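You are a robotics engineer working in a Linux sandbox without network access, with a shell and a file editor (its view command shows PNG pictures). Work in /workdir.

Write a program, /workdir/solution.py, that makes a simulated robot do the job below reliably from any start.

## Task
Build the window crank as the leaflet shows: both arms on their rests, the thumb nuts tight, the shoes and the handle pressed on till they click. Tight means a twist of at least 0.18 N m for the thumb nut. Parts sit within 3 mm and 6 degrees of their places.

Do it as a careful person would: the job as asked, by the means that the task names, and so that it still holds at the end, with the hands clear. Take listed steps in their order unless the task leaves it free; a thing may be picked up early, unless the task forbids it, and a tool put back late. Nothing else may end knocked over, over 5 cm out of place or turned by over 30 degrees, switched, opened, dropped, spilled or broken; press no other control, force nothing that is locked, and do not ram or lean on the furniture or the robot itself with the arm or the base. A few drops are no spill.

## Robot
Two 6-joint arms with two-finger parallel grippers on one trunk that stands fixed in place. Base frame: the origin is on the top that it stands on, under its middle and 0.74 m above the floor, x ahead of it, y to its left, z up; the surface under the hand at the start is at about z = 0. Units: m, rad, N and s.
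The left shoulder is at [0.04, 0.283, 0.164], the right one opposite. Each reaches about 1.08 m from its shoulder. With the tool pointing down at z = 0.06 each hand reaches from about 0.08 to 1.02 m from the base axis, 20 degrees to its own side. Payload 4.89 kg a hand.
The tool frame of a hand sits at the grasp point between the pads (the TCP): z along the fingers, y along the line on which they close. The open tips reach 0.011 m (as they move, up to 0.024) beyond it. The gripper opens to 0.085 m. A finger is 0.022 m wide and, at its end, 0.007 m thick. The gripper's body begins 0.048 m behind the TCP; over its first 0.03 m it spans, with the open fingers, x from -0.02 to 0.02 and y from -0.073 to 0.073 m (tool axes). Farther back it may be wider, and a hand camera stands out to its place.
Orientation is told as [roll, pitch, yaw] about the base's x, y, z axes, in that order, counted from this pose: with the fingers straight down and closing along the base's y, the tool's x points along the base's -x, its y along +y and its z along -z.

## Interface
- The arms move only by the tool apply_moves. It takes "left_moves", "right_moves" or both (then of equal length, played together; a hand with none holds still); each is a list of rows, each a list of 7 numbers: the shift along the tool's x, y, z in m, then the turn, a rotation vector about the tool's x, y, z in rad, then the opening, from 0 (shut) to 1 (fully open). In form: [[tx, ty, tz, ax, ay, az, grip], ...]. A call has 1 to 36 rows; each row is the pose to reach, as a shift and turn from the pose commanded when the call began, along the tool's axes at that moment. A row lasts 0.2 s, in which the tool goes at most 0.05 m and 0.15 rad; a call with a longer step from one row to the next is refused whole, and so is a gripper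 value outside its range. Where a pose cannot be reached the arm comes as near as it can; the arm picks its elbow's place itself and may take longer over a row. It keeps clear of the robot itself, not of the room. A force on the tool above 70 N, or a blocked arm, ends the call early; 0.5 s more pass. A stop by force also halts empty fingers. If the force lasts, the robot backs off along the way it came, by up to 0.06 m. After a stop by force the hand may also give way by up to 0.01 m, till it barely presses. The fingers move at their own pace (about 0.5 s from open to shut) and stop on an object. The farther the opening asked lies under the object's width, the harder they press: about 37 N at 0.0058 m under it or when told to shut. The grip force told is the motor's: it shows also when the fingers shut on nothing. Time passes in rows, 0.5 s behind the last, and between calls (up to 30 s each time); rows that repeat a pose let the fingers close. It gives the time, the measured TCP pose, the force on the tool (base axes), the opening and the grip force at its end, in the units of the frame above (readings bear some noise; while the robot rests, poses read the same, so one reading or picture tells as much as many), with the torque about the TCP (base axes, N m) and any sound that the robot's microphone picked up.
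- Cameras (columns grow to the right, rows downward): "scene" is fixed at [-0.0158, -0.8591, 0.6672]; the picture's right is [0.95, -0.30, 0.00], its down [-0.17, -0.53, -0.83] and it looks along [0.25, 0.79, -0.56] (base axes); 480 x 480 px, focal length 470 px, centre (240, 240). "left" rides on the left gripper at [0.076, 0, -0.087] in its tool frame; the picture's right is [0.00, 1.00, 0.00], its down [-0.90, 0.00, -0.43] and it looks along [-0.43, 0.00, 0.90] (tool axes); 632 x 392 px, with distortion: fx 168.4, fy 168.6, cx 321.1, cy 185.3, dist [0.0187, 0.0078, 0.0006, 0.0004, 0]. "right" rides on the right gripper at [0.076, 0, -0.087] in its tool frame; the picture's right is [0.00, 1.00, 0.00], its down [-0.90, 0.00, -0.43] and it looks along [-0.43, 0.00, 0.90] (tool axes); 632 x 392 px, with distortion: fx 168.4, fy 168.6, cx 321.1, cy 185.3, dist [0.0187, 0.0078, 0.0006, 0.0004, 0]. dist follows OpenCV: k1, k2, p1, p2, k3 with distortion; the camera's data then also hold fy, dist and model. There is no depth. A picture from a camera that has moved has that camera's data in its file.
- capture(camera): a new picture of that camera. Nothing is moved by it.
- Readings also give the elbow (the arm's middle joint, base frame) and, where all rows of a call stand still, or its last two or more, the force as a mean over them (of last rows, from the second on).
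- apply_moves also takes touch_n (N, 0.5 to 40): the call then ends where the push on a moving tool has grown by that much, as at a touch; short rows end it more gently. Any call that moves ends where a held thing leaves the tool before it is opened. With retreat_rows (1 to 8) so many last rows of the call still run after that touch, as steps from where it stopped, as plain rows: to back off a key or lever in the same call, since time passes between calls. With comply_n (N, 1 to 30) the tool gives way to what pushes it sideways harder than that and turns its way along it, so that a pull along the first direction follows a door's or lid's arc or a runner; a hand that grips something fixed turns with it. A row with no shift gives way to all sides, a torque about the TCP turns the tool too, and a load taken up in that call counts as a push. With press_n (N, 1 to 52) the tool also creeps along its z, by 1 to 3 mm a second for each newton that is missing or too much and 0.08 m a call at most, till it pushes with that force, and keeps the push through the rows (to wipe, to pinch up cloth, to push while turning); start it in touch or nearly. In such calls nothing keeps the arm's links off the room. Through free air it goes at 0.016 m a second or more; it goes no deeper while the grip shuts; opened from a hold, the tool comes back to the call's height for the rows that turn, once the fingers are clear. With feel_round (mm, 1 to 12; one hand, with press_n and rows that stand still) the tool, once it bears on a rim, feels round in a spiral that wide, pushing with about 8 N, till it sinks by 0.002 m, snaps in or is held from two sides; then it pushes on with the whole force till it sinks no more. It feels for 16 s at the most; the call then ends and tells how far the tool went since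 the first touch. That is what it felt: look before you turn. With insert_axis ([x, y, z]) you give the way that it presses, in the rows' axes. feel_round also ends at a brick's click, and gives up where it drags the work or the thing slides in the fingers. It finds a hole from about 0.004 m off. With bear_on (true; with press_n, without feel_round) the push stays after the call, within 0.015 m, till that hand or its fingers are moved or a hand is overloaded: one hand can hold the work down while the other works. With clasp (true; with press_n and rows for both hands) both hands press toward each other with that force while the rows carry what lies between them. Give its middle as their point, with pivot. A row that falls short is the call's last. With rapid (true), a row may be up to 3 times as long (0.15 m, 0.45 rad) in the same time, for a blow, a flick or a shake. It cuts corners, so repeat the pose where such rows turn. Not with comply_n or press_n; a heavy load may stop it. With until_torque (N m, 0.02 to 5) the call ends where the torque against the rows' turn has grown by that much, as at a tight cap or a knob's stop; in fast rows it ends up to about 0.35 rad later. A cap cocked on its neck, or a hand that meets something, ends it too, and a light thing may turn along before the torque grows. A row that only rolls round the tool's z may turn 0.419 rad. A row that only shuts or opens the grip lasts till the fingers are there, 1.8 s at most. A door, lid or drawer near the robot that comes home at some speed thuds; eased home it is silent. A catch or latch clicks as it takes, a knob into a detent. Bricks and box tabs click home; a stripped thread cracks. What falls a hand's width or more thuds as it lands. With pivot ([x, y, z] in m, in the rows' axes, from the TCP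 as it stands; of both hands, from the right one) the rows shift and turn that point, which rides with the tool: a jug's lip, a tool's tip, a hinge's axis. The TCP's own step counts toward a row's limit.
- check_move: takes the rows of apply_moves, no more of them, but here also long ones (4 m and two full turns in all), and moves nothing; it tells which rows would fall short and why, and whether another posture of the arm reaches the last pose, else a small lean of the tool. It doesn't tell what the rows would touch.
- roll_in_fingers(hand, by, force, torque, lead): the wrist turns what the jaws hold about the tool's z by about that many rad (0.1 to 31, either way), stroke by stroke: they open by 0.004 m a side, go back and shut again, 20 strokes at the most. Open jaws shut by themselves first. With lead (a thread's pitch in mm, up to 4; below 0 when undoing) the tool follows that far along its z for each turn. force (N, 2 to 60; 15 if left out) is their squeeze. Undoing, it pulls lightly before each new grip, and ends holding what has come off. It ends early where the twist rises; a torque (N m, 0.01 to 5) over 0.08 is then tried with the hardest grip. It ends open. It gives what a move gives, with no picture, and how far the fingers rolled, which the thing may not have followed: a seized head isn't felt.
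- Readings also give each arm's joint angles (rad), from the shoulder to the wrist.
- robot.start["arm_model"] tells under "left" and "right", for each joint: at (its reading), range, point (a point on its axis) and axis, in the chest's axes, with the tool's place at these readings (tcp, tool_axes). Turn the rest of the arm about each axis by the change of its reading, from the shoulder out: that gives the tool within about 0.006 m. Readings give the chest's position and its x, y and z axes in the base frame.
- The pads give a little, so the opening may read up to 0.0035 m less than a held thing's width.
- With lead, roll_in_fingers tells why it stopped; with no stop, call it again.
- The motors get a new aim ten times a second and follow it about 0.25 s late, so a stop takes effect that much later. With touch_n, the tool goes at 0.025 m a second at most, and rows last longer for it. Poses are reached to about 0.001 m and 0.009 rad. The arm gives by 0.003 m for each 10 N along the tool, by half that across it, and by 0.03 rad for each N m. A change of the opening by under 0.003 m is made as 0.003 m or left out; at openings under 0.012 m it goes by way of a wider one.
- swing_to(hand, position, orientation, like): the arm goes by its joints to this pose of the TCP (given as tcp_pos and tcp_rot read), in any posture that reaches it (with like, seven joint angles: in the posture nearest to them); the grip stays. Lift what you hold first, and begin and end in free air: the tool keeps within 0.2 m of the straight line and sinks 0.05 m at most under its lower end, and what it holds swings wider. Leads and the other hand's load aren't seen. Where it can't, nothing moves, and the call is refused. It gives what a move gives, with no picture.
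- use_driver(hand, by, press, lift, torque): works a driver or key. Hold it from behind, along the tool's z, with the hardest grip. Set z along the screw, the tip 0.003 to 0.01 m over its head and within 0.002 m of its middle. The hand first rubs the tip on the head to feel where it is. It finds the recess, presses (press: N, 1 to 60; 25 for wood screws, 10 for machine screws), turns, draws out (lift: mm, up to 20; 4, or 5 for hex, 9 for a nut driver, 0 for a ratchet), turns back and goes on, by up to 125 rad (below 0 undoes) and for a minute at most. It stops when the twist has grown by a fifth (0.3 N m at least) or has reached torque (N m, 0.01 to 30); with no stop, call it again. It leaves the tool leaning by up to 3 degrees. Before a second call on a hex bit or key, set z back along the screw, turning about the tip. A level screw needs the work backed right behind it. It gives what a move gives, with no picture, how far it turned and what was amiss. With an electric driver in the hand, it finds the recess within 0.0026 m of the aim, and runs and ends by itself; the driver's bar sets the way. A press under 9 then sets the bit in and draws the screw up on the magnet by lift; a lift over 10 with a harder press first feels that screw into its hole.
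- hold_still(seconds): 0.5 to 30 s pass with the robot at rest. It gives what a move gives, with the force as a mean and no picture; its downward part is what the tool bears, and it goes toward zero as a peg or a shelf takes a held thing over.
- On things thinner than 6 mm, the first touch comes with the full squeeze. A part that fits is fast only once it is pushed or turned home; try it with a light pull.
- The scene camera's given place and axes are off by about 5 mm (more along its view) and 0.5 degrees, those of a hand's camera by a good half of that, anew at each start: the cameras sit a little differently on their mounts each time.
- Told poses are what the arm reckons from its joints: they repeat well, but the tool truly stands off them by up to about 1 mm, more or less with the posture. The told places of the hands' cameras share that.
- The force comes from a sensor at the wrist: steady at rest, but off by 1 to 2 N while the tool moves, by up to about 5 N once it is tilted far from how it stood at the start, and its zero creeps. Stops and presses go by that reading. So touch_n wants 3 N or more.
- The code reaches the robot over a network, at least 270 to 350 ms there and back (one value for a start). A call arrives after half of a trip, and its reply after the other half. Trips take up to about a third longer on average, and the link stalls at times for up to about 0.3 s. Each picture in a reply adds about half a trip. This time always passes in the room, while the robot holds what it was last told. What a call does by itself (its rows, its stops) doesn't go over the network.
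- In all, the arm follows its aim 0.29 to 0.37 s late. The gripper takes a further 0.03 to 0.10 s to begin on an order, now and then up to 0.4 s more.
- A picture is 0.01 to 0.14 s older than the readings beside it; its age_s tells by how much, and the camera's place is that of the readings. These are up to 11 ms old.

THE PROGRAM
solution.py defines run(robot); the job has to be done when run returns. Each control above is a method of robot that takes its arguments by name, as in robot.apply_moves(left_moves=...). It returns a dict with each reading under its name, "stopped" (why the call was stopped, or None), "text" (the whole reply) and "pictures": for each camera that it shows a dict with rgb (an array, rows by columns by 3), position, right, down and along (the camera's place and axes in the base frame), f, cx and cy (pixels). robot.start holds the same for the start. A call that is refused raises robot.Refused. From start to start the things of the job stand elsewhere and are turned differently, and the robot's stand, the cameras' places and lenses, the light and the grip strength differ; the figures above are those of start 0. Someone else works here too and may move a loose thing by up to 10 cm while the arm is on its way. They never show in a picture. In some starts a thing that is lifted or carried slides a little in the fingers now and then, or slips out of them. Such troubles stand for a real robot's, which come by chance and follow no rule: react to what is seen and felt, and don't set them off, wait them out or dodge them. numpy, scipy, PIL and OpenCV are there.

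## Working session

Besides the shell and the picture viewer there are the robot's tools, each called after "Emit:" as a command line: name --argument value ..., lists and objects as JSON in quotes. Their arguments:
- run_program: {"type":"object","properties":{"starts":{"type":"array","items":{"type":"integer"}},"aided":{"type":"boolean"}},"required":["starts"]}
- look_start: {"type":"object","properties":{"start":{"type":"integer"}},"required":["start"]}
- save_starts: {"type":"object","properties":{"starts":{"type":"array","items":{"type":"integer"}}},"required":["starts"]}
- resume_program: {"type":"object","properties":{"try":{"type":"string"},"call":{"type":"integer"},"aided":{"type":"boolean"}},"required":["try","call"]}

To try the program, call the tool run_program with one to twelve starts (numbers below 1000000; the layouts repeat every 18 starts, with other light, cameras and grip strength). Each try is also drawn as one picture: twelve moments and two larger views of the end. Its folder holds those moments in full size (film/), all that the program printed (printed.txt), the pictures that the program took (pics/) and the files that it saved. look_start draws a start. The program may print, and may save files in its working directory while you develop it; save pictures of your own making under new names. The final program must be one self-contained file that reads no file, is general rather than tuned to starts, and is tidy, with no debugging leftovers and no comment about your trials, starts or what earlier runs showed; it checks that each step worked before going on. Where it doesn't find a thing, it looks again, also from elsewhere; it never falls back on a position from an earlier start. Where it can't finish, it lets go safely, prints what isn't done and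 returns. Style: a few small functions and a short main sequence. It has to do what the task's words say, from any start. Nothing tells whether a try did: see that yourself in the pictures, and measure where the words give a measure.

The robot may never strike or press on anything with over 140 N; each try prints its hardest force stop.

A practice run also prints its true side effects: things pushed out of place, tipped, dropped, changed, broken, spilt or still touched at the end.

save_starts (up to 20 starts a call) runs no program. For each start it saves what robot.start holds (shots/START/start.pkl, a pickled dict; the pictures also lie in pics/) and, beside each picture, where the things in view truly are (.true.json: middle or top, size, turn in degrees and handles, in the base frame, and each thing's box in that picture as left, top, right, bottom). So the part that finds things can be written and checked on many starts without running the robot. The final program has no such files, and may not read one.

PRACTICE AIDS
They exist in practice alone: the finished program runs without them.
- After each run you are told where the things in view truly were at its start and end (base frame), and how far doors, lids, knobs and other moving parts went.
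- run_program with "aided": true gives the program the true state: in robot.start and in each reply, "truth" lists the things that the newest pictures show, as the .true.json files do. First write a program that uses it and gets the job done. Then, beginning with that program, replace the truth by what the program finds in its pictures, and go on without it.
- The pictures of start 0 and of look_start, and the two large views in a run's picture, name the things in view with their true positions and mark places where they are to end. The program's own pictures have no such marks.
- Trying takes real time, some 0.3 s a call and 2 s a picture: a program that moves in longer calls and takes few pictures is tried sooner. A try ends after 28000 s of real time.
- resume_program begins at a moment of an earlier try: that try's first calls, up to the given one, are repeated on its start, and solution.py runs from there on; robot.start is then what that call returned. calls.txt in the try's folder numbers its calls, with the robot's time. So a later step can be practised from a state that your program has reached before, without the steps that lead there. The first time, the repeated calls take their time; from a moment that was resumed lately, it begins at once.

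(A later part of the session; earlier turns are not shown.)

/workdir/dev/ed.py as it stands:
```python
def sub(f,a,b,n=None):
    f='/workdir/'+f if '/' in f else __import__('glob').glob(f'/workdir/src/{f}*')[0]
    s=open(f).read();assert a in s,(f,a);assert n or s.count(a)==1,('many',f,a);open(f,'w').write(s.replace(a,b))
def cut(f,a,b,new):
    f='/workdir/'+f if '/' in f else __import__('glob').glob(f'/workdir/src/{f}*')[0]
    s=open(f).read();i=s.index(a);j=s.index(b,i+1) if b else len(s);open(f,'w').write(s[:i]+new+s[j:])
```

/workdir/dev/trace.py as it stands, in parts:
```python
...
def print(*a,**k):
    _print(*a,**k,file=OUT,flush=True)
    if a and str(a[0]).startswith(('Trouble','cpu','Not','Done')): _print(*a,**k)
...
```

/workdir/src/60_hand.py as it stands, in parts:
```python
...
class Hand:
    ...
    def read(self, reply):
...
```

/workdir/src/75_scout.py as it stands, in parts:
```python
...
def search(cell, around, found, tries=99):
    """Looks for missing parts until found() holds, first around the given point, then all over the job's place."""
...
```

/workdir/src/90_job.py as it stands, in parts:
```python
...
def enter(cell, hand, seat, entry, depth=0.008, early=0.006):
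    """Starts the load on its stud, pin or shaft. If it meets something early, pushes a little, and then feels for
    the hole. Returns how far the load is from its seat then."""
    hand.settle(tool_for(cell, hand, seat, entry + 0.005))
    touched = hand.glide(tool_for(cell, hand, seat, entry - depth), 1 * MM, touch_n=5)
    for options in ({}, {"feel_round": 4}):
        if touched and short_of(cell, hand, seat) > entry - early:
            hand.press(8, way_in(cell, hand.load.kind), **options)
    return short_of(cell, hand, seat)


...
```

```bash
cd /workdir && f(){ sed "s/{'press_n': 8, 'feel_round': 4}/FEEL/; s/{'press_n': 8}/PRESS/; s/{'touch_n': 5}//; s/the [a-z]* tool went since the first touch/went/; s/stopped in row//" | cut -c1-170; }; echo 179; awk '/^handle$/{f=1} f' runs/062_start179/trace.txt | grep -v "plan \|hunt" | f | sed -n 5,40p; echo 181; grep -B9 -A3 "does not go down" runs/062_start181/trace.txt | f; echo 180; grep -B22 -A5 "not lie straight" runs/062_start180/trace.txt | grep -v "refit base" | f
```

```text
179
  #532 picked o6.8
  #535 refit base d[-1.2 -1.1  0.6] r[ 0.  -0.  -0.3] s0.41 ERR[-1.9 -0.1  0.6] t0/0
  #535 HOLD handle x24 d[-0.1 -0.  -0.6] r[-0.5  0.8  0.5] ev1>18 ERR[-0.6 -1.  -0.2] t90/1 1s
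  #535 refit worm held d[-0.4  1.6 -0. ] r[-0.1  0.  -0.5] s0.39 ERR[ 0.1 -1.   0.1] t90/0
  #538 apply l  p[252.9  27.7  97.7] f[0.8 0.1 0.1] o6.8  11 (left hand): touch
  #539 apply l PRESS p[256.3  25.7  97.6] f[0.5 0.6 0.2] o6.8 
   entered 7.8
Trouble: the handle does not go on
  #541 HOLD handle x25 d[ 0.4  0.3 -0.6] r[-0.6 -1.  -0.9] ev-3>6 ERR[-0.1 -0.6 -1. ] t89/1 1s
 #559 inspect handle True [ 223.9 -255.3   18.8] tilt0 5s ERR[-0.7  0.7 -0.2] t90/0
  #563 refit handle d[-0.2 -0.3  0. ] r[ 0.  0. -0.] s0.64 ERR[-0.9  0.4 -0.2] t90/0
  #567 refit handle held d[ 0.3 -1.6 -0. ] r[ 0.   0.2 -0.8] s0.46 ERR[ 0.4 -1.2  0.3] t90/0
  #568 picked o6.8
  #571 refit base d[-0.7 -0.6  0.6] r[ 0.  -0.  -0.4] s0.41 ERR[-1.9 -0.2  0.4] t0/0
  #571 HOLD handle x24 d[ 0.3  0.1 -1. ] r[0.  1.9 0.3] ev-1>11 ERR[ 0.5 -1.6 -1.1] t89/2 1s
  #571 refit worm held d[ 0.2  0.7 -0. ] r[ 0.  -0.  -0.8] s0.41 ERR[ 0.1 -0.2 -0.1] t90/0
  #577 apply l  p[252.6  28.8 100. ] f[-0.4  0.3 -0.2] o6.8  10 (left hand): touch
  #578 apply l PRESS p[256.3  27.6 100. ] f[-1.   0.1  1.5] o6.8 
  #579 apply l FEEL p[265.   21.  100.9] f[-0.1  0.2  0. ] o6.8 went: [0.0022, -0.0034, 0.0013] |  2 (left hand): it sank and bears again, or is held from two sides
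   entered -2.0
  #583 apply l {} p[267.9  18.7 101.7] f[-11.9   4.3   1.8] o7.2 heard: snap
== step 14 at call 586
last check of the arms
  #596 refit base d[-0.9  0.2 -0.2] r[-0.   0.  -0.2] s0.69 ERR[-2.3  0.8 -0.1] t0/0
  #596 refit arm held d[0.3 0.2 0.1] r[-0.   0.   0.3] s0.76 ERR[ 1.2 -1.5 -0.2] t0/0
   pin [-155.8    0.5   88.8]
  #599 refit base d[2.4 0.1 0.1] r[-0.   0.   0.1] s0.58 ERR[0.1 0.9 0.3] t0/0
  #599 refit arm held d[ 0.4  0.4 -0. ] r[-0.   0.  -0.8] s0.38 ERR[-2.9 -0.5 -0.4] t0/0
   pin [156.9  -0.5  88.5]
== step 15 at call 599
cpu 170 calls 608
181
  plan arm 0s left cost-0.0 lean0/0 goal[320.4 -16.5  77. ] tilt0
  #221 refit arm d[ 0.2  0.3 -0.5] r[-0.  -0.1  0. ] s0.78 ERR[ 1.9  0.5 -0.6] t0/0
  #225 refit arm held d[ 0.1 -0.9  0. ] r[-0.   0.2 -0. ] s0.58 ERR[ 1.9 -0.5  0.8] t0/0
  #226 picked o17.5
  #232 refit base d[0.6 0.2 0.1] r[ 0.   0.  -0.2] s0.66 ERR[ 0.9  0.2 -0.8] t0/0
  #232 HOLD arm x58 d[7.  0.7 2.2] r[-0.2 -4.8  0.2] ev-11>38 ERR[-0.2  0.5  2.4] t0/5 1s
   entered 27.6
  #239 apply l {'touch_n': 8} p[319.6 -76.8 113.1] f[ 0.3 -1.2 -1.4] o17.3  11 (left hand): touch
  #240 HOLD arm x60 d[ 1.9  0.3 -2.7] r[ 0.   6.6 -0. ] ev2>32 ERR[ 1.5 -0.2  1.1] t7/7 1s
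Trouble: the arm does not go down to its seat
  #242 HOLD arm x60 d[ 0.4 -0.3  2.2] r[-0.1  1.2  0.1] ev14>39 ERR[1.5 0.4 1.7] t7/8 1s
 #261 inspect arm True [412.5 374.1  21. ] tilt0 3s ERR[1.2 0.7 0. ] t0/0
  plan arm 0s left cost0.1 lean0/0 goal[320.2 -17.   76.9] tilt0
180
  #438 refit shoe d[0.  0.7 0.2] r[-0.  0. -0.] s0.61 ERR[-0.1  0.8  0.4] t0/0
  #442 refit shoe held d[ 0.2 -0.2  0. ] r[-0. -0.  0.] s0.40 ERR[-0.5  0.1 -0.4] t0/0
  #443 picked o17.6
  #446 HOLD shoe x1 d[ 0.1 -0.2  0.6] r[-0.  -1.2 -0. ] ev-3>-1 ERR[ 0.1  0.5 -0.3] t1/1 0s
  #446 refit arm held d[0.  0.9 0.3] r[0.  0.  0.6] s0.35 ERR[ 1.8 -0.2  0.1] t0/0
   pin [-156.5    0.3   89.3]
   entered 1.5
   sits shoe True
  #459 refit arm held d[0.2 0.3 0. ] r[-0.  -0.   0.4] s0.37 ERR[0.4 0.2 0.1] t0/0
   pin [-156.3   -0.2   89.3]
  #475 refit arm held d[ 0.  -0.5 -0.1] r[-0.  -0.  -1.4] s0.42 ERR[ 0.8  0.2 -0. ] t0/0
   pin [-156.2    2.4   89.2]
  #491 refit arm held d[ 0.1 -0.3 -0.1] r[-0.  -0.   0.2] s0.43 ERR[ 0.6  0.7 -0.1] t0/0
   pin [-156.1    1.7   89.1]
  #507 refit arm held d[ 0.   0.  -0.1] r[-0.  -0.   0.9] s0.39 ERR[ 2.  -0.1 -0.2] t0/0
   pin [-156.1   -0.3   89. ]
Trouble: the arm does not lie straight on its rest
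   sits shoe True
  #534 refit arm held d[ 0.1 -0.1  0.1] r[ 0.  -0.  -0.9] s0.64 ERR[0.7 0.5 0.1] t0/0
   pin [-156.     1.6   89.1]
```

```bash
cd /workdir && python3 - <<'E'
import re,glob,numpy as np
for f in sorted(glob.glob('runs/062*/trace.txt')):
    step='';L=open(f).read().split('\n');pins=[]
    for i,l in enumerate(L):
        if l and l[0].isalpha() and not l.startswith(('Trouble','cpu')): step=l
        if "{'press_n': 8}" in l:
            P=lambda s:np.array(re.search(r'p\[([^\]]*)\]',s)[1].split(),float)
            fe='feel' in L[i+1]
            print(f[14:17],step[:14],(P(l)-P(L[i-1])).round(1),re.search(r'f\[[^\]]*\]',l)[0],'FEEL '+str((P(L[i+1])-P(l)).round(1)) if fe else '',L[i+1+fe].strip()[:14])
        if step.startswith('last') and 'pin' in l: pins.append(l.split('[')[1].split()[1])
    print('   last pins',pins)
E
```

```text
173 handle [ 0.5 -0.3  0.1] f[-10.5  -5.4   2.7] FEEL [10.1 -0.5  0.1] entered 1.8
   last pins ['0.9', '1.1']
174 second shoe [ 0.4 -0.1 -0.5] f[0.5 0.1 5.3] FEEL [-1. -1. -7.] entered 1.3
174 handle [ 0.7 -0.6  0.3] f[-9.  -1.1  2.5] FEEL [ 9.6  0.3 -0.4] entered 2.4
   last pins ['1.', '1.1']
178 second bushing [ 0.2  0.4 -0.7] f[-3.9 -0.2  8.5] FEEL [ -1.7  -1.1 -38. ] entered 8.3
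178 second thumb n [-0.3 -0.2 -3.3] f[-1.6 -0.7  5.3]  entered 7.9
178 handle [ 0.3 -0.1  0.2] f[-9.  -2.5  1.4] FEEL [ 9.5 -0.5  0.1] entered 2.8
   last pins ['0.8', '0.5']
179 second shoe [ 0.  -0.2 -0.4] f[ 0.6 -1.   8. ] FEEL [-0.2 -0.2 -6.6] entered 2.0
179 handle [ 3.4 -2.  -0.1] f[0.5 0.6 0.2]  entered 7.8
179 handle [ 3.7 -1.2  0. ] f[-1.   0.1  1.5] FEEL [ 8.7 -6.6  0.9] entered -2.0
   last pins ['0.5', '-0.5']
180 second shoe [ 0.3  0.  -0.8] f[-1.3 -0.8 10.3] FEEL [ 0.5 -0.4 -6.2] entered 0.8
   last pins ['1.1', '0.6']
181 first shoe [ 0.   0.  -0.1] f[-1.4  1.5  6.7] FEEL [-1.1  0.5 -9.5] entered 1.5
   last pins ['1.5', '0.5', '1.3']
182 handle [3.2 0.2 0.4] f[-0.5 -2.7 -0.4] FEEL [10.3 -1.   4.5] entered -0.7
   last pins ['0.4', '0.3']
183 second arm [-0.2 -0.1 -2.2] f[3.8 5.  1.8] FEEL [  1.    0.2 -30.7] entered -0.7
183 handle [ 3.4 -1.3  0.1] f[0.1 0.1 2.4] FEEL [ 7.9 -7.4  0.3] entered -2.4
   last pins ['-0.7', '0.5']
```

```bash
cd /workdir && python3 - <<'E'
exec(open('dev/ed.py').read())
sub('90','''    for options in ({}, {"feel_round": 4}):''','''    for options in ({"rows": 12}, {"feel_round": 4}):''')
E
sed -n 1,19p src/10_geometry.py; cat src/20_shape.py src/30_parts.py; sed -n 1,59p src/40_view.py
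```

```text
"""Builds the window crank: worm, bushings, arms, cover, thumb nuts, shoes and handle, in the leaflet's order.

Each thing is known by its shape and colours. The hand cameras find it and fit that shape to their pictures; grips and
ways are planned from there. Each step is checked by sight, force or sound, and is tried again if it went wrong.
The main sequence is at the end. Lengths are in m and angles in rad unless it says otherwise.
"""
import collections
import contextlib
import functools
import itertools
import re

import cv2
import numpy as np
from scipy.spatial.transform import Rotation

MM = 0.001
DEG = np.pi / 180
X, Y, Z = np.eye(3)
# ---------------------------------------------------------------- shapes

Solid = collections.namedtuple("Solid", "place half round material")


class Shape:
    """A thing as boxes and rods, with points along the edges that a picture shows. Given in mm."""

    def __init__(self, material=None, spacing=1.5):
        self.material, self.spacing = material, spacing
        self.solids, self.rods = [], []
        self.points, self.tangents = np.zeros((2, 0, 3))

    def made_of(self, material):
        self.material = material
        return self

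    def _along(self, length):
        n = max(2, round(length / self.spacing))
        return (np.arange(n)[:, None] + 0.5) / n

    def _add(self, points, tangents):
        self.points = np.r_[self.points, points * MM]
        self.tangents = np.r_[self.tangents, np.broadcast_to(tangents, points.shape)]
        return self

    def line(self, *corners):
        corners = np.array(corners, float)
        for a, b in zip(corners, corners[1:]):
            self._add(a + self._along(np.linalg.norm(b - a)) * (b - a), unit(b - a))
        return self

    def outline(self, x, y, z):
        return self.line((x, y, z), (x, -y, z), (-x, -y, z), (-x, y, z), (x, y, z))

    def ring(self, centre, axis, radius, start=0, sweep=360):
        u = square_to(axis) if sweep == 360 else X
        v = np.cross(axis, u)
        a = (start + sweep * self._along(sweep * DEG * radius)) * DEG
        return self._add(centre + radius * (np.cos(a) * u + np.sin(a) * v), np.cos(a) * v - np.sin(a) * u)

    def box(self, xs, ys, zs, edges=False, place=np.eye(4)):
        low, high = np.sort(np.array([xs, ys, zs], float)).T
        self.solids.append(Solid(place @ shift((low + high) / 2 * MM), (high - low) / 2 * MM, False, self.material))
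        for a, b in itertools.combinations(itertools.product(xs, ys, zs), 2):
            if edges and np.count_nonzero(np.subtract(a, b)) == 1:
                self.line(a, b)
        return self

    def rod(self, a, b, radius, rims=(True, True), sides=True):
        a, b = np.array(a, float), np.array(b, float)
        axis, length = unit(b - a), np.linalg.norm(b - a)
        self.solids.append(Solid(frame((a + b) / 2 * MM, axis, square_to(axis)),
                                 np.array([radius, radius, length / 2]) * MM, True, self.material))
        if sides:
            self.rods.append(((a + self._along(length) * (b - a)) * MM, axis, radius * MM))
        for end in itertools.compress((a, b), rims):
            self.ring(end, axis, radius)
        return self

    def stacked(self):
        places, halves, rounds, _ = map(np.array, zip(*self.solids))
        return inv(places), halves[:, None], rounds[:, None]

    def skin(self):
        """Points on the corners and rims of all solids."""
        corners = np.array(list(itertools.product((-1, 0, 1), (-1, 0, 1), (-1, 1))))
        rims = corners / np.maximum(np.linalg.norm(corners[:, :2], axis=1, keepdims=True) * [1, 1, 0], 1)
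        return np.concatenate([carry(s.place, (rims if s.round else corners) * s.half) for s in self.solids])

    def size(self):
        return np.linalg.norm(self.skin, axis=1).max()

    def local(self, T, points):
        """The points in the frame of each solid."""
        back = self.stacked[0] @ inv(T)
        return points @ back[:, :3, :3].transpose(0, 2, 1) + back[:, None, :3, 3]

    def edges(self, T, eye):
        """Points and tangents of all edges at pose T, with the rods' outlines as seen from eye."""
        eye = carry(inv(T), eye)
        points, tangents = [self.points], [self.tangents]
        for spine, axis, radius in self.rods:
            out = eye - spine[0] - (eye - spine[0]) @ axis * axis
            c = min(radius / np.linalg.norm(out), 1.0)
            sideways = np.sqrt(1 - c * c) * np.cross(axis, unit(out))
            points += [spine + radius * (c * unit(out) + side * sideways) for side in (-1, 1)]
            tangents += [np.broadcast_to(axis, spine.shape)] * 2
        return carry(T, np.concatenate(points)), np.concatenate(tangents) @ T[:3, :3].T

    def hides(self, T, points, eye, margin=-0.15 * MM):
        """For each solid at pose T, which of the points it hides from eye."""
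        _, halves, rounds = self.stacked
        halves = halves + margin
        start = self.local(T, points)
        way = self.local(T, eye[None]) - start + 1e-12
        a, b = (-halves - start) / way, (halves - start) / way
        enter, leave = np.maximum(np.minimum(a, b).max(2), 0), np.minimum(np.maximum(a, b).min(2), 1)
        start, way = start[..., :2], way[..., :2]
        nearest = np.clip(-(start * way).sum(2) / (way * way).sum(2), enter, leave)
        off_axis = np.linalg.norm(start + nearest[..., None] * way, axis=2)
        return (enter < leave) & (~rounds | (off_axis < halves[..., 0]))

    def clearance(self, T, points):
        """The distance of each point from the shape at pose T."""
        _, halves, rounds = self.stacked
        x, y, z = np.abs(self.local(T, points)).transpose(2, 0, 1)
        offsets = np.stack([np.where(rounds, np.hypot(x, y), x), np.where(rounds, 0, y), z], -1)
        return np.linalg.norm(np.maximum(offsets - halves, 0), axis=2).min(0)


# ---------------------------------------------------------------- the things of the job

def base_shape():
    """x runs along the base, and the crank side is at -y."""
    s = Shape("wood", 3).box((-180, 180), (-45, 45), (0, 62))
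    s.made_of("grey").box((-172.4, 172.4), (-30.6, 30.6), (62, 65)).outline(172.4, 30.6, 65)
    for k, j in itertools.product((-1, 1), repeat=2):
        s.box((k * 5.75, k * 49.9), (j * 25.9, j * 30.1), (65, 90.1), edges=True).ring((k * 100, j * 20, 67.7), Z, 3)
    for k in (-1, 1):
        s.box((-5.75, 5.75), (k * 25.9, k * 30.1), (65, 75), edges=True)
        s.rod((k * 31.5, 0, 65), (k * 31.5, 0, 111.7), 3.85, (True, False)).ring((k * 31.5, 0, 112.7), Z, 2.9)
        s.box((k * 146.5, k * 167.4), (-10.3, 11), (65, 77.3), edges=True)
        s.box((k * 146.5, k * 167.4), (-12.6, -10.3), (65, 83.2), edges=True)
    return s


def arm_shape():
    s = Shape("grey", 2).rod((0, 0, 0), (0, 0, 4), 22, (False, False), False).ring((0, 0, 4), Z, 4.1)
    s.ring((0, 0, 4), Z, 22.2, 35, 45).ring((0, 0, 4), Z, 22.2, -80, 45).ring((126.9, 0, 4), Z, 8.2, -90, 180)
    for k in (-1, 1):
        s.line((20, k * 11.8, 4), (35.3, k * 8.2, 4), (126.9, k * 8.2, 4))
    s.box((20, 133), (-8, 8), (0, 4))
    return s.rod((125, 0, 4), (125, 0, 14), 3.5, (False, False), False)


def worm_shape():
    s = Shape("brass").rod((0, -24.7, 0), (0, 24.7, 0), 7.8).made_of("grey")
    return s.rod((0, 24.7, 0), (0, 35.6, 0), 5, (False, True)).rod((0, -24.7, 0), (0, -66, 0), 4.6, (False, True))


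def handle_shape():
    """The socket's mouth is at the origin and faces +y; the arm runs along x."""
    s = Shape("grey").rod((0, 0, 0), (0, -22, 0), 9.35).ring((0, 0, 0), Y, 5.5)
    s.box((9.35, 57.5), (-21.3, -15.2), (-4.6, 4.6), edges=True)
    s.rod((53, -25, 0), (53, -43, 0), 9.45, (False, False))
    return s.rod((53, -43, 0), (53, -46.2, 0), 6.8, (False, True), False)


def cover_shape():
    s = Shape("grey", 2).box((-56.1, 56.1), (-29.1, 29.1), (10, 18), edges=True)
    for k in (-1, 1):
        s.rod((k * 31.5, 0, 0), (k * 31.5, 0, 10), 9, (False, False), False).ring((k * 31.5, 0, 18), Z, 4.5)
    return s


def board_shape(*blocks):
    s = Shape("wood", 4).box((-90, 90), (-145, 145), (0, 9)).outline(90, 145, 9)
    for xs, y, top in blocks:
        s.box(xs, (y - 4, y + 4), (9, top))
    return s


def leaflet_shape():
    """Its foot lies along x, and it leans back towards +y."""
    s = Shape("grey", 6).box((-210, 210), (0, 172), (0, 297), place=turn(-27 * DEG * X))
    return s.line((-210, 67, 132), (-210, 0, 0), (210, 0, 0), (210, 67, 132))


def bushing_shape():
    return Shape("white", 1).rod((0, 0, -6), (0, 0, 6), 10.75).ring((0, 0, -6), Z, 4.55).ring((0, 0, 6), Z, 4.55)


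def shoe_shape():
    s = Shape("black", 1).rod((0, 0, -7), (0, 0, 5.5), 8.8, (True, False))
    return s.rod((0, 0, 5.5), (0, 0, 6.5), 8.1, (False, True), False).ring((0, 0, -7), Z, 4.6)


def nut_shape():
    s = Shape("brass", 1).rod((0, 0, -5.2), (0, 0, 5.2), 12.8).rod((0, 0, -11.4), (0, 0, -5.2), 6.6, (True, False))
    return s.ring((0, 0, -11.4), Z, 4.15).ring((0, 0, 5.5), Z, 4.15)


SHAPES = {
    "base": base_shape(),
    "leaflet": leaflet_shape(),
    "foot": Shape().rod((0, 0, 0), (0, 0, 30), 76),
    "board": board_shape(),
    "gear board": board_shape(*[((-79, 79), y, 21) for y in (-15, 83, 121)]),
    "worm board": board_shape(*[((-62, -38), y, 26) for y in (61, 119)]),
    "worm": worm_shape(),
    "arm": arm_shape(),
    "cover": cover_shape(),
    "handle": handle_shape(),
    "bushing": bushing_shape(),
    "shoe": shoe_shape(),
    "nut": nut_shape(),
}
# For the flat parts: the edges that only one side has, and the turn that brings the other side up.
TELLS = {"arm": (Shape().box((20, 133), (-8, 8), (0, 4)).rod((125, 0, 4), (125, 0, 14), 3.5),
                 shift(4 * MM * Z) @ turn(np.pi * X)),
         "cover": (Shape().box((-56, 56), (-29, 29), (10, 18))
                   .rod((-31.5, 0, 0), (-31.5, 0, 10), 9).rod((31.5, 0, 0), (31.5, 0, 10), 9),
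                   shift(28 * MM * Z) @ turn(np.pi * X))}
STOCK = {"cover": 1, "arm": 2, "worm": 1, "handle": 1, "nut": 2, "bushing": 2, "shoe": 2}
ROUND = ("bushing", "shoe", "nut")


class Thing:
    """Something on the bench. A part that has been built in has a seat: its pose in the base's frame."""

    def __init__(self, kind, pose):
        self.kind, self.pose, self.seat = kind, pose, None
        self.shape = SHAPES[kind]
        self.width = 0.0  # between the pads, while it is held
        self.fallen = False  # it may lie anyhow, and on the work as well

    @property
    def middle(self):
        return carry(self.pose, middle_of(self.kind))


@functools.cache
def middle_of(kind):
    skin = SHAPES[kind].skin
    return np.zeros(3) if kind in ROUND else (skin.min(0) + skin.max(0)) / 2


# ---------------------------------------------------------------- pictures

MOUNT = frame([0.0762, 0, -0.0865], [-0.4305, 0, 0.9026], Y)
TONES = np.array([[0.33, 0.34, 0.33], [1, -1, 0], [0.5, 0.5, -1]], np.float32)
MATERIALS = ("table", "wood", "brass", "grey", "white", "black")


def hues(rgb):
    """Brightness, redness and blueness, as logarithms."""
    r, g, b = np.log(cv2.GaussianBlur(rgb.astype(np.float32), (0, 0), 0.7) + 4).transpose(2, 0, 1)
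    return g, r - g, b - g


def table_hue(views, points):
    """The greenest common hue that the views show at the points; all other hues are taken against it."""
    found = [sample(np.dstack(hues(view.picture["rgb"])[1:]), view.project(points[view.sees(points)])[None])[0]
             for view in views]
    steps = np.arange(-0.5, 0.3, 0.01)
    counts = cv2.GaussianBlur(np.histogram2d(*np.concatenate(found).T, [steps, steps])[0], (0, 0), 1)
    best = np.argmax(counts * np.exp(-15 * np.maximum(steps[:-1, None], -0.2)))
    return steps[list(np.unravel_index(best, counts.shape))] + 0.005


def paint(rgb, table):
    """For each material, how much each pixel looks like it."""
    light, red, blue = hues(rgb)
    red, blue = red - np.float32(table[0]), blue - np.float32(table[1])

    def near(r, b, r_range, b_range):
        return np.exp(-((red - r) / r_range) ** 4 - ((blue - b) / b_range) ** 4)

    table, wood, grey = near(0, 0, 0.045, 0.07), near(0.35, -0.27, 0.14, 0.2), near(0.115, 0.03, 0.065, 0.14)
    ground = table + wood + np.float32(1e-3)
    light = light - cv2.blur(light * ground, (41, 41)) / cv2.blur(ground, (41, 41))
    white = np.clip(0.5 + (light + 0.1) / 0.3, 0, 1)
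    black = np.clip(0.5 - (light + 0.2) / 0.3, 0, 1) * near(0.11, 0.03, 0.09, 0.17)
    brass = np.clip(0.5 - (blue + 0.55) / 0.15, 0, 1)
    return dict(zip(MATERIALS, (table, wood, brass, grey, grey * white, black)))


def sample(image, pixels):
    return cv2.remap(image, np.atleast_3d(pixels).astype(np.float32), None, cv2.INTER_LINEAR)


class View:
    """A picture of a hand's camera, with the balls that fill the robot's arms at that moment."""

    def __init__(self, picture, hand, balls):
        self.picture, self.hand, self.balls = picture, hand, balls
        self.tool = frame(picture["position"], picture["along"], picture["right"]) @ inv(MOUNT)
        self.blockers = [(gripper_shape(hand.opening), self.tool)]

    def among(self, things):
        """Names the things that may hide what is looked for next."""
        self.blockers[1:] = [(thing.shape, thing.pose) for thing in things if "board" not in thing.kind]
        return self

    def slopes(self):
```

```bash
cd /workdir && cat src/*.py > solution.py && python3 -m py_compile solution.py && awk 'length>120' solution.py | wc -l; python3 -m pyflakes solution.py 2>&1 | head; grep -n "open(\|pickle\|truth\|print(" solution.py; wc -l solution.py; python3 - <<'E'
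import ast,re
src=open('/workdir/solution.py').read();t=ast.parse(src)
names=[n.name for n in ast.walk(t) if isinstance(n,(ast.FunctionDef,ast.ClassDef))]+[x.id for n in t.body if isinstance(n,ast.Assign) for x in n.targets if isinstance(x,ast.Name)]
print('unused',[n for n in names if len(re.findall(r'\b'+n+r'\b',src))<2])
E
md5sum solution.py
```

```text
0
python3.13: No module named pyflakes
2140:            print(f"Trouble: {trouble}")
2158:            print("Not done:", ", ".join(name for name, _ in STEPS[done:]))
2160 solution.py
unused ['__call__']
8256293ddffe7ed26073f9fe68b2e990  solution.py
```

Emit:
run_program --starts '[184,185,186,187,188,189,190,191,192,193,194,195]'

```text
start 184: the program ran to its end; ended at 1454 s after 554 calls; force stops 0; side effects: none; picture: runs/063_start184/film.png
truly, at the start (base frame, m): crank operator base middle [0.316, 0.018, 0.056], turned -107.0 degrees; bushing middle [0.407, 0.43, 0.006], turned 13.0 degrees; gear arm middle [0.373, 0.37, 0.028], turned 180.0 degrees; bushing middle [0.489, 0.353, 0.006], turned 92.0 degrees; gear arm middle [0.373, 0.28, 0.028], turned 180.0 degrees; worm shaft middle [0.405, -0.235, 0.025], turned -90.0 degrees; gear cover middle [0.305, -0.285, 0.018], turned -90.0 degrees; slide shoe middle [0.492, 0.293, 0.007], turned -118.0 degrees; thumb nut middle [0.398, -0.274, 0.018], turned 146.0 degrees; slide shoe middle [0.221, 0.357, 0.016], turned 63.0 degrees; thumb nut middle [0.263, -0.385, 0.01], turned -47.0 degrees; crank handle middle [0.219, -0.286, 0.019], turned -20.0 degrees; leaflet middle [0.594, 0.012, 0.133], turned -91.0 degrees; gear parts board middle [0.33, 0.325, 0.011], turned -90.0 degrees; faucet body middle [0.4, 0.69, 0.071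], turned -90.0 degrees
truly, at the end (base frame, m): crank operator base middle [0.321, 0.017, 0.056], turned -109.0 degrees; gear arm middle [0.293, -0.066, 0.085], turned -109.0 degrees; gear arm middle [0.349, 0.1, 0.085], turned 71.0 degrees; worm shaft middle [0.307, 0.022, 0.08], turned 69.0 degrees; gear cover middle [0.321, 0.017, 0.092], turned -109.0 degrees; slide shoe middle [0.372, 0.164, 0.089], turned -121.0 degrees; thumb nut middle [0.331, 0.047, 0.109], turned 176.0 degrees; slide shoe middle [0.271, -0.131, 0.089], turned -1.0 degrees; thumb nut middle [0.311, -0.013, 0.109], turned 8.0 degrees; crank handle middle [0.249, 0.039, 0.053], turned -109.0 degrees

start 185: the program ran to its end; ended at 1484 s after 571 calls; force stops 0; side effects: none; picture: runs/063_start185/film.png
truly, at the start (base frame, m): crank operator base middle [0.331, 0.011, 0.056], turned 77.0 degrees; bushing middle [0.365, 0.228, 0.011], turned 123.0 degrees; gear arm middle [0.373, 0.37, 0.028], turned -180.0 degrees; bushing middle [0.192, 0.355, 0.015], turned 36.0 degrees; gear arm middle [0.373, 0.28, 0.028], turned -180.0 degrees; worm shaft middle [0.405, -0.235, 0.025], turned -90.0 degrees; gear cover middle [0.325, -0.342, 0.018], turned -110.0 degrees; slide shoe middle [0.211, 0.242, 0.016], turned -86.0 degrees; thumb nut middle [0.484, -0.365, 0.012], turned -178.0 degrees; slide shoe middle [0.202, 0.411, 0.016], turned 78.0 degrees; thumb nut middle [0.409, -0.281, 0.018], turned -147.0 degrees; crank handle middle [0.219, -0.286, 0.019], turned -21.0 degrees; leaflet middle [0.59, 0.02, 0.133], turned -90.0 degrees; worm parts board middle [0.33, -0.285, 0.013], turned -90.0 degrees
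truly, at the end (base frame, m): crank operator base middle [0.328, 0.011, 0.056], turned 76.0 degrees; gear arm middle [0.349, 0.096, 0.085], turned 77.0 degrees; gear arm middle [0.308, -0.074, 0.085], turned -103.0 degrees; worm shaft middle [0.342, 0.007, 0.08], turned -110.0 degrees; gear cover middle [0.329, 0.011, 0.092], turned -104.0 degrees; slide shoe middle [0.292, -0.141, 0.089], turned -101.0 degrees; thumb nut middle [0.335, 0.041, 0.109], turned 174.0 degrees; slide shoe middle [0.365, 0.162, 0.089], turned -15.0 degrees; thumb nut middle [0.32, -0.02, 0.109], turned -106.0 degrees; crank handle middle [0.4, -0.006, 0.053], turned 76.0 degrees

start 186: the program ran to its end; ended at 1538 s after 574 calls; force stops 0; side effects: none; picture: runs/063_start186/film.png
truly, at the start (base frame, m): crank operator base middle [0.347, 0.022, 0.056], turned -91.0 degrees; bushing middle [0.308, 0.43, 0.006], turned -48.0 degrees; gear arm middle [0.373, 0.37, 0.028], turned 180.0 degrees; gear arm middle [0.373, 0.28, 0.028], turned 180.0 degrees; worm shaft middle [0.405, -0.235, 0.025], turned -90.0 degrees; gear cover middle [0.298, -0.229, 0.018], turned 89.0 degrees; slide shoe middle [0.368, 0.222, 0.009], turned 175.0 degrees; thumb nut middle [0.425, -0.295, 0.018], turned -119.0 degrees; thumb nut middle [0.29, -0.384, 0.01], turned -176.0 degrees; crank handle middle [0.219, -0.286, 0.019], turned -19.0 degrees; leaflet middle [0.595, 0.038, 0.133], turned -90.0 degrees; faucet body middle [0.4, 0.69, 0.071], turned -90.0 degrees; worm parts board middle [0.33, -0.285, 0.013], turned -90.0 degrees
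truly, at the end (base frame, m): crank operator base middle [0.346, 0.022, 0.056], turned -91.0 degrees; gear arm middle [0.346, -0.067, 0.085], turned -90.0 degrees; gear arm middle [0.348, 0.109, 0.085], turned 89.0 degrees; worm shaft middle [0.332, 0.022, 0.08], turned 84.0 degrees; gear cover middle [0.347, 0.022, 0.092], turned 89.0 degrees; thumb nut middle [0.347, 0.053, 0.109], turned -99.0 degrees; slide shoe middle [0.346, -0.135, 0.089], turned -149.0 degrees; thumb nut middle [0.346, -0.01, 0.109], turned -22.0 degrees; crank handle middle [0.272, 0.022, 0.053], turned -91.0 degrees

start 187: the program ran to its end; ended at 1885 s after 751 calls; force stops 0; side effects: none; picture: runs/063_start187/film.png
truly, at the start (base frame, m): crank operator base middle [0.351, -0.076, 0.056], turned -85.0 degrees; bushing middle [0.267, 0.157, 0.015], turned -8.0 degrees; gear arm middle [0.373, 0.27, 0.028], turned 180.0 degrees; bushing middle [0.182, 0.329, 0.006], turned -93.0 degrees; gear arm middle [0.373, 0.18, 0.028], turned 180.0 degrees; worm shaft middle [0.405, -0.335, 0.025], turned -90.0 degrees; gear cover middle [0.305, -0.385, 0.018], turned -90.0 degrees; thumb nut middle [0.491, -0.347, 0.009], turned -131.0 degrees; thumb nut middle [0.206, -0.274, 0.013], turned 9.0 degrees; crank handle middle [0.219, -0.386, 0.019], turned -20.0 degrees; leaflet middle [0.588, -0.062, 0.133], turned -90.0 degrees; gear parts board middle [0.33, 0.225, 0.011], turned -90.0 degrees; worm parts board middle [0.33, -0.385, 0.013], turned -90.0 degrees
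truly, at the end (base frame, m): crank operator base middle [0.351, -0.075, 0.056], turned -85.0 degrees; gear arm middle [0.359, -0.163, 0.085], turned -85.0 degrees; gear arm middle [0.345, 0.013, 0.085], turned 94.0 degrees; worm shaft middle [0.337, -0.075, 0.08], turned -85.0 degrees; gear cover middle [0.352, -0.075, 0.092], turned -86.0 degrees; slide shoe middle [0.34, 0.081, 0.089], turned 50.0 degrees; thumb nut middle [0.354, -0.106, 0.109], turned -117.0 degrees; slide shoe middle [0.364, -0.231, 0.089], turned -12.0 degrees; thumb nut middle [0.349, -0.043, 0.109], turned -122.0 degrees; crank handle middle [0.278, -0.083, 0.054], turned -85.0 degrees
Trouble: the fingers did not close on the nut
Trouble: the fingers did not close on the nut

start 188: the program ran to its end; ended at 2048 s after 814 calls; force stops 0; side effects: none; picture: runs/063_start188/film.png
truly, at the start (base frame, m): crank operator base middle [0.329, 0.023, 0.056], turned -90.0 degrees; gear arm middle [0.373, 0.37, 0.028], turned 180.0 degrees; gear arm middle [0.373, 0.28, 0.028], turned 180.0 degrees; worm shaft middle [0.403, -0.267, 0.025], turned -97.0 degrees; gear cover middle [0.322, -0.384, 0.018], turned -1.0 degrees; thumb nut middle [0.409, -0.32, 0.018], turned -20.0 degrees; thumb nut middle [0.397, -0.188, 0.009], turned -173.0 degrees; crank handle middle [0.212, -0.293, 0.019], turned -28.0 degrees; leaflet middle [0.59, 0.02, 0.133], turned -90.0 degrees; worm parts board middle [0.323, -0.307, 0.013], turned -97.0 degrees; gear parts board middle [0.33, 0.325, 0.011], turned -90.0 degrees; faucet body middle [0.4, 0.69, 0.071], turned -90.0 degrees
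truly, at the end (base frame, m): crank operator base middle [0.329, 0.022, 0.056], turned -90.0 degrees; gear arm middle [0.329, -0.066, 0.085], turned -90.0 degrees; gear arm middle [0.33, 0.11, 0.085], turned 90.0 degrees; worm shaft middle [0.315, 0.022, 0.08], turned -89.0 degrees; gear cover middle [0.33, 0.022, 0.092], turned 90.0 degrees; slide shoe middle [0.329, -0.134, 0.089], turned -33.0 degrees; thumb nut middle [0.329, -0.009, 0.109], turned 17.0 degrees; thumb nut middle [0.329, 0.054, 0.109], turned -150.0 degrees; crank handle middle [0.255, 0.025, 0.054], turned -90.0 degrees
Trouble: the fingers did not close on the bushing
Trouble: the arm slipped out of the fingers
Trouble: the arm slipped out of the fingers

start 189: the program ran to its end; ended at 1621 s after 594 calls; force stops 0; side effects: none; picture: runs/063_start189/film.png
truly, at the start (base frame, m): crank operator base middle [0.259, 0.044, 0.056], turned 137.0 degrees; bushing middle [0.18, 0.411, 0.015], turned 149.0 degrees; gear arm middle [0.315, 0.419, 0.028], turned -173.0 degrees; bushing middle [0.202, 0.349, 0.015], turned 96.0 degrees; gear arm middle [0.326, 0.33, 0.028], turned -173.0 degrees; worm shaft middle [0.355, -0.235, 0.025], turned -90.0 degrees; gear cover middle [0.255, -0.285, 0.018], turned -90.0 degrees; slide shoe middle [0.203, 0.277, 0.016], turned 157.0 degrees; thumb nut middle [0.191, -0.351, 0.018], turned 71.0 degrees; thumb nut middle [0.217, -0.186, 0.012], turned -11.0 degrees; crank handle middle [0.169, -0.286, 0.019], turned -20.0 degrees; leaflet middle [0.542, 0.028, 0.133], turned -89.0 degrees; gear parts board middle [0.277, 0.369, 0.011], turned -83.0 degrees; faucet body middle [0.35, 0.69, 0.071], turned -90.0 degrees
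truly, at the end (base frame, m): crank operator base middle [0.256, 0.046, 0.056], turned 137.0 degrees; gear arm middle [0.193, 0.106, 0.085], turned 137.0 degrees; gear arm middle [0.319, -0.015, 0.085], turned -44.0 degrees; worm shaft middle [0.266, 0.056, 0.08], turned -50.0 degrees; gear cover middle [0.257, 0.045, 0.092], turned -43.0 degrees; slide shoe middle [0.369, -0.062, 0.089], turned 113.0 degrees; thumb nut middle [0.233, 0.067, 0.109], turned 145.0 degrees; slide shoe middle [0.143, 0.153, 0.089], turned 75.0 degrees; thumb nut middle [0.279, 0.024, 0.109], turned 29.0 degrees; crank handle middle [0.307, 0.1, 0.053], turned 137.0 degrees
Trouble: the bushing slipped out of the fingers

start 190: the program ran to its end; ended at 2123 s after 799 calls; force stops 0; side effects: none; picture: runs/063_start190/film.png
truly, at the start (base frame, m): crank operator base middle [0.371, -0.082, 0.056], turned -91.0 degrees; bushing middle [0.19, 0.123, 0.011], turned -180.0 degrees; gear arm middle [0.371, 0.266, 0.028], turned -180.0 degrees; gear arm middle [0.371, 0.176, 0.028], turned -180.0 degrees; worm shaft middle [0.405, -0.335, 0.025], turned -90.0 degrees; gear cover middle [0.305, -0.385, 0.018], turned -90.0 degrees; slide shoe middle [0.271, 0.329, 0.007], turned 134.0 degrees; thumb nut middle [0.237, -0.491, 0.009], turned 44.0 degrees; slide shoe middle [0.259, 0.229, 0.016], turned -151.0 degrees; thumb nut middle [0.376, -0.491, 0.009], turned -116.0 degrees; crank handle middle [0.219, -0.386, 0.019], turned -20.0 degrees; leaflet middle [0.594, -0.088, 0.133], turned -91.0 degrees; gear parts board middle [0.328, 0.22, 0.011], turned -90.0 degrees; worm parts board middle [0.33, -0.385, 0.013], turned -90.0 degrees
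truly, at the end (base frame, m): crank operator base middle [0.372, -0.082, 0.056], turned -91.0 degrees; gear arm middle [0.371, -0.171, 0.085], turned -91.0 degrees; gear arm middle [0.374, 0.006, 0.085], turned 88.0 degrees; worm shaft middle [0.357, -0.082, 0.08], turned -91.0 degrees; gear cover middle [0.372, -0.082, 0.092], turned -91.0 degrees; slide shoe middle [0.271, 0.329, 0.007], turned 134.0 degrees; thumb nut middle [0.372, -0.051, 0.109], turned 46.0 degrees; slide shoe middle [0.259, 0.229, 0.016], turned -151.0 degrees; thumb nut middle [0.444, -0.688, 0.009], turned 148.0 degrees; crank handle middle [0.219, -0.386, 0.019], turned -21.0 degrees
Trouble: the nut slipped out of the fingers
Trouble: the nut lies where no hand can take it
Trouble: the nut lies where no hand can take it
Trouble: the nut lies where no hand can take it
Trouble: the nut lies where no hand can take it
Trouble: the nut lies where no hand can take it
Trouble: the nut lies where no hand can take it
Trouble: the nut lies where no hand can take it
Trouble: the fingers did not close on the nut
Trouble: there is no clear way for the right hand
Trouble: the nut slipped out of the fingers
Not done: second thumb nut on, first thumb nut tight, second thumb nut tight, first shoe, second shoe, handle, last check of the arms

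start 191: the program ran to its end; ended at 1841 s after 629 calls; force stops 0; side effects: none; picture: runs/063_start191/film.png
truly, at the start (base frame, m): crank operator base middle [0.386, -0.065, 0.056], turned -87.0 degrees; bushing middle [0.247, 0.181, 0.015], turned 57.0 degrees; gear arm middle [0.373, 0.27, 0.028], turned 180.0 degrees; bushing middle [0.263, 0.333, 0.006], turned -40.0 degrees; gear arm middle [0.373, 0.18, 0.028], turned 180.0 degrees; worm shaft middle [0.402, -0.346, 0.025], turned -91.0 degrees; gear cover middle [0.324, -0.441, 0.018], turned -118.0 degrees; slide shoe middle [0.188, 0.174, 0.016], turned 110.0 degrees; thumb nut middle [0.22, -0.315, 0.018], turned -89.0 degrees; slide shoe middle [0.171, 0.272, 0.007], turned 140.0 degrees; thumb nut middle [0.33, -0.295, 0.012], turned -36.0 degrees; crank handle middle [0.215, -0.392, 0.019], turned -21.0 degrees; leaflet middle [0.59, -0.08, 0.133], turned -90.0 degrees; gear parts board middle [0.33, 0.225, 0.011], turned -90.0 degrees; worm parts board middle [0.326, -0.394, 0.013], turned -91.0 degrees; faucet body middle [0.4, 0.59, 0.071], turned -90.0 degrees
truly, at the end (base frame, m): crank operator base middle [0.384, -0.065, 0.056], turned -87.0 degrees; gear arm middle [0.389, -0.152, 0.085], turned -87.0 degrees; gear arm middle [0.38, 0.023, 0.085], turned 93.0 degrees; worm shaft middle [0.37, -0.065, 0.08], turned 38.0 degrees; gear cover middle [0.384, -0.064, 0.092], turned 92.0 degrees; slide shoe middle [0.377, 0.091, 0.089], turned 109.0 degrees; thumb nut middle [0.386, -0.096, 0.109], turned -81.0 degrees; slide shoe middle [0.392, -0.22, 0.089], turned -22.0 degrees; thumb nut middle [0.383, -0.033, 0.109], turned 130.0 degrees; crank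 handle middle [0.31, -0.068, 0.053], turned -87.0 degrees

start 192: the program ran to its end; ended at 1479 s after 585 calls; force stops 0; side effects: none; picture: runs/063_start192/film.png
truly, at the start (base frame, m): crank operator base middle [0.417, 0.03, 0.056], turned -89.0 degrees; bushing middle [0.291, 0.39, 0.015], turned -110.0 degrees; gear arm middle [0.423, 0.421, 0.028], turned -170.0 degrees; bushing middle [0.17, 0.3, 0.006], turned 70.0 degrees; gear arm middle [0.439, 0.332, 0.028], turned -170.0 degrees; worm shaft middle [0.405, -0.235, 0.025], turned -90.0 degrees; gear cover middle [0.312, -0.321, 0.018], turned 93.0 degrees; slide shoe middle [0.304, 0.222, 0.007], turned 30.0 degrees; thumb nut middle [0.441, -0.175, 0.013], turned 90.0 degrees; slide shoe middle [0.263, 0.342, 0.016], turned -65.0 degrees; thumb nut middle [0.486, -0.392, 0.009], turned -152.0 degrees; crank handle middle [0.219, -0.286, 0.019], turned -20.0 degrees; leaflet middle [0.593, 0.019, 0.133], turned -89.0 degrees; gear parts board middle [0.388, 0.369, 0.011], turned -80.0 degrees; worm parts board middle [0.33, -0.285, 0.013], turned -90.0 degrees
truly, at the end (base frame, m): crank operator base middle [0.416, 0.03, 0.056], turned -89.0 degrees; gear arm middle [0.419, -0.059, 0.085], turned -88.0 degrees; gear arm middle [0.414, 0.118, 0.085], turned 91.0 degrees; worm shaft middle [0.402, 0.03, 0.08], turned 82.0 degrees; gear cover middle [0.416, 0.03, 0.092], turned 91.0 degrees; slide shoe middle [0.413, 0.186, 0.089], turned 46.0 degrees; thumb nut middle [0.416, 0.062, 0.109], turned 100.0 degrees; slide shoe middle [0.421, -0.127, 0.089], turned -92.0 degrees; thumb nut middle [0.417, -0.001, 0.109], turned -129.0 degrees; crank handle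 middle [0.342, 0.028, 0.053], turned -89.0 degrees

start 193: the program ran to its end; ended at 1735 s after 645 calls; force stops 0; side effects: none; picture: runs/063_start193/film.png
truly, at the start (base frame, m): crank operator base middle [0.296, -0.339, 0.056], turned -93.0 degrees; bushing middle [0.442, -0.062, 0.006], turned 48.0 degrees; gear arm middle [0.323, 0.02, 0.028], turned -180.0 degrees; bushing middle [0.383, -0.128, 0.006], turned -69.0 degrees; gear arm middle [0.323, -0.07, 0.028], turned -180.0 degrees; worm shaft middle [0.343, -0.598, 0.025], turned -94.0 degrees; gear cover middle [0.126, -0.737, 0.009], turned -15.0 degrees; slide shoe middle [0.121, -0.107, 0.007], turned -20.0 degrees; thumb nut middle [0.371, -0.739, 0.018], turned 6.0 degrees; slide shoe middle [0.134, 0.078, 0.009], turned 15.0 degrees; thumb nut middle [0.394, -0.641, 0.018], turned -144.0 degrees; crank handle middle [0.154, -0.636, 0.019], turned -25.0 degrees; worm parts board middle [0.265, -0.643, 0.013], turned -94.0 degrees; gear parts board middle [0.28, -0.025, 0.011], turned -90.0 degrees; leaflet middle [0.541, -0.338, 0.133], turned -89.0 degrees; basil pizza slice middle [0.285, -1.1, 0.021], turned -93.0 degrees
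truly, at the end (base frame, m): crank operator base middle [0.296, -0.338, 0.056], turned -93.0 degrees; gear arm middle [0.291, -0.426, 0.085], turned -94.0 degrees; gear arm middle [0.301, -0.251, 0.085], turned 87.0 degrees; worm shaft middle [0.282, -0.337, 0.08], turned -91.0 degrees; gear cover middle [0.297, -0.338, 0.092], turned 87.0 degrees; slide shoe middle [0.305, -0.182, 0.089], turned 7.0 degrees; thumb nut middle [0.294, -0.369, 0.109], turned 24.0 degrees; slide shoe middle [0.287, -0.494, 0.089], turned -171.0 degrees; thumb nut middle [0.298, -0.306, 0.109], turned -65.0 degrees; crank handle middle [0.222, -0.33, 0.053], turned -93.0 degrees

start 194: the program ran to its end; ended at 1708 s after 647 calls; force stops 0; side effects: none; picture: runs/063_start194/film.png
truly, at the start (base frame, m): crank operator base middle [0.396, 0.03, 0.056], turned -81.0 degrees; bushing middle [0.337, 0.432, 0.006], turned 129.0 degrees; gear arm middle [0.373, 0.37, 0.028], turned 180.0 degrees; bushing middle [0.176, 0.389, 0.011], turned 0.0 degrees; gear arm middle [0.373, 0.28, 0.028], turned 180.0 degrees; worm shaft middle [0.405, -0.235, 0.025], turned -90.0 degrees; gear cover middle [0.419, -0.381, 0.015], turned 86.0 degrees; slide shoe middle [0.27, 0.424, 0.007], turned 157.0 degrees; thumb nut middle [0.328, -0.371, 0.018], turned 114.0 degrees; slide shoe middle [0.218, 0.217, 0.009], turned -163.0 degrees; thumb nut middle [0.266, -0.384, 0.011], turned 0.0 degrees; leaflet middle [0.59, 0.017, 0.133], turned -89.0 degrees; gear parts board middle [0.33, 0.325, 0.011], turned -90.0 degrees; worm parts board middle [0.33, -0.285, 0.013], turned -90.0 degrees; faucet body middle [0.4, 0.69, 0.071], turned -90.0 degrees
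truly, at the end (base frame, m): crank operator base middle [0.396, 0.03, 0.056], turned -81.0 degrees; gear arm middle [0.411, -0.057, 0.085], turned -80.0 degrees; gear arm middle [0.382, 0.116, 0.085], turned 99.0 degrees; worm shaft middle [0.382, 0.028, 0.08], turned -48.0 degrees; gear cover middle [0.396, 0.03, 0.092], turned 99.0 degrees; slide shoe middle [0.422, -0.125, 0.089], turned 136.0 degrees; thumb nut middle [0.391, 0.061, 0.109], turned 164.0 degrees; slide shoe middle [0.372, 0.184, 0.089], turned -27.0 degrees; thumb nut middle [0.401, -0.001, 0.109], turned 38.0 degrees; crank handle middle [0.322, 0.018, 0.053], turned -81.0 degrees

start 195: the program ran to its end; ended at 1918 s after 710 calls; force stops 0; side effects: none; picture: runs/063_start195/film.png
truly, at the start (base frame, m): crank operator base middle [0.322, -0.071, 0.056], turned -75.0 degrees; bushing middle [0.216, 0.332, 0.006], turned 49.0 degrees; gear arm middle [0.323, 0.27, 0.028], turned -180.0 degrees; gear arm middle [0.323, 0.18, 0.028], turned -180.0 degrees; worm shaft middle [0.355, -0.335, 0.025], turned -90.0 degrees; gear cover middle [0.257, -0.331, 0.018], turned -96.0 degrees; slide shoe middle [0.219, 0.18, 0.016], turned 32.0 degrees; thumb nut middle [0.44, -0.365, 0.009], turned 37.0 degrees; slide shoe middle [0.125, 0.174, 0.011], turned 79.0 degrees; thumb nut middle [0.257, -0.417, 0.018], turned -180.0 degrees; crank handle middle [0.169, -0.386, 0.019], turned -19.0 degrees; leaflet middle [0.54, -0.08, 0.133], turned -90.0 degrees; worm parts board middle [0.28, -0.385, 0.013], turned -90.0 degrees; gear parts board middle [0.28, 0.225, 0.011], turned -90.0 degrees
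truly, at the end (base frame, m): crank operator base middle [0.324, -0.069, 0.056], turned -76.0 degrees; gear arm middle [0.345, -0.154, 0.085], turned -76.0 degrees; gear arm middle [0.302, 0.016, 0.085], turned 104.0 degrees; worm shaft middle [0.31, -0.072, 0.08], turned -62.0 degrees; gear cover middle [0.325, -0.069, 0.092], turned -76.0 degrees; slide shoe middle [0.285, 0.082, 0.089], turned 75.0 degrees; thumb nut middle [0.316, -0.038, 0.109], turned 60.0 degrees; slide shoe middle [0.362, -0.22, 0.089], turned 138.0 degrees; thumb nut middle [0.332, -0.099, 0.109], turned -175.0 degrees; crank handle middle [0.252, -0.087, 0.053], turned -76.0 degrees
Trouble: the shoe slipped out of the fingers
Trouble: the fingers did not close on the shoe
```

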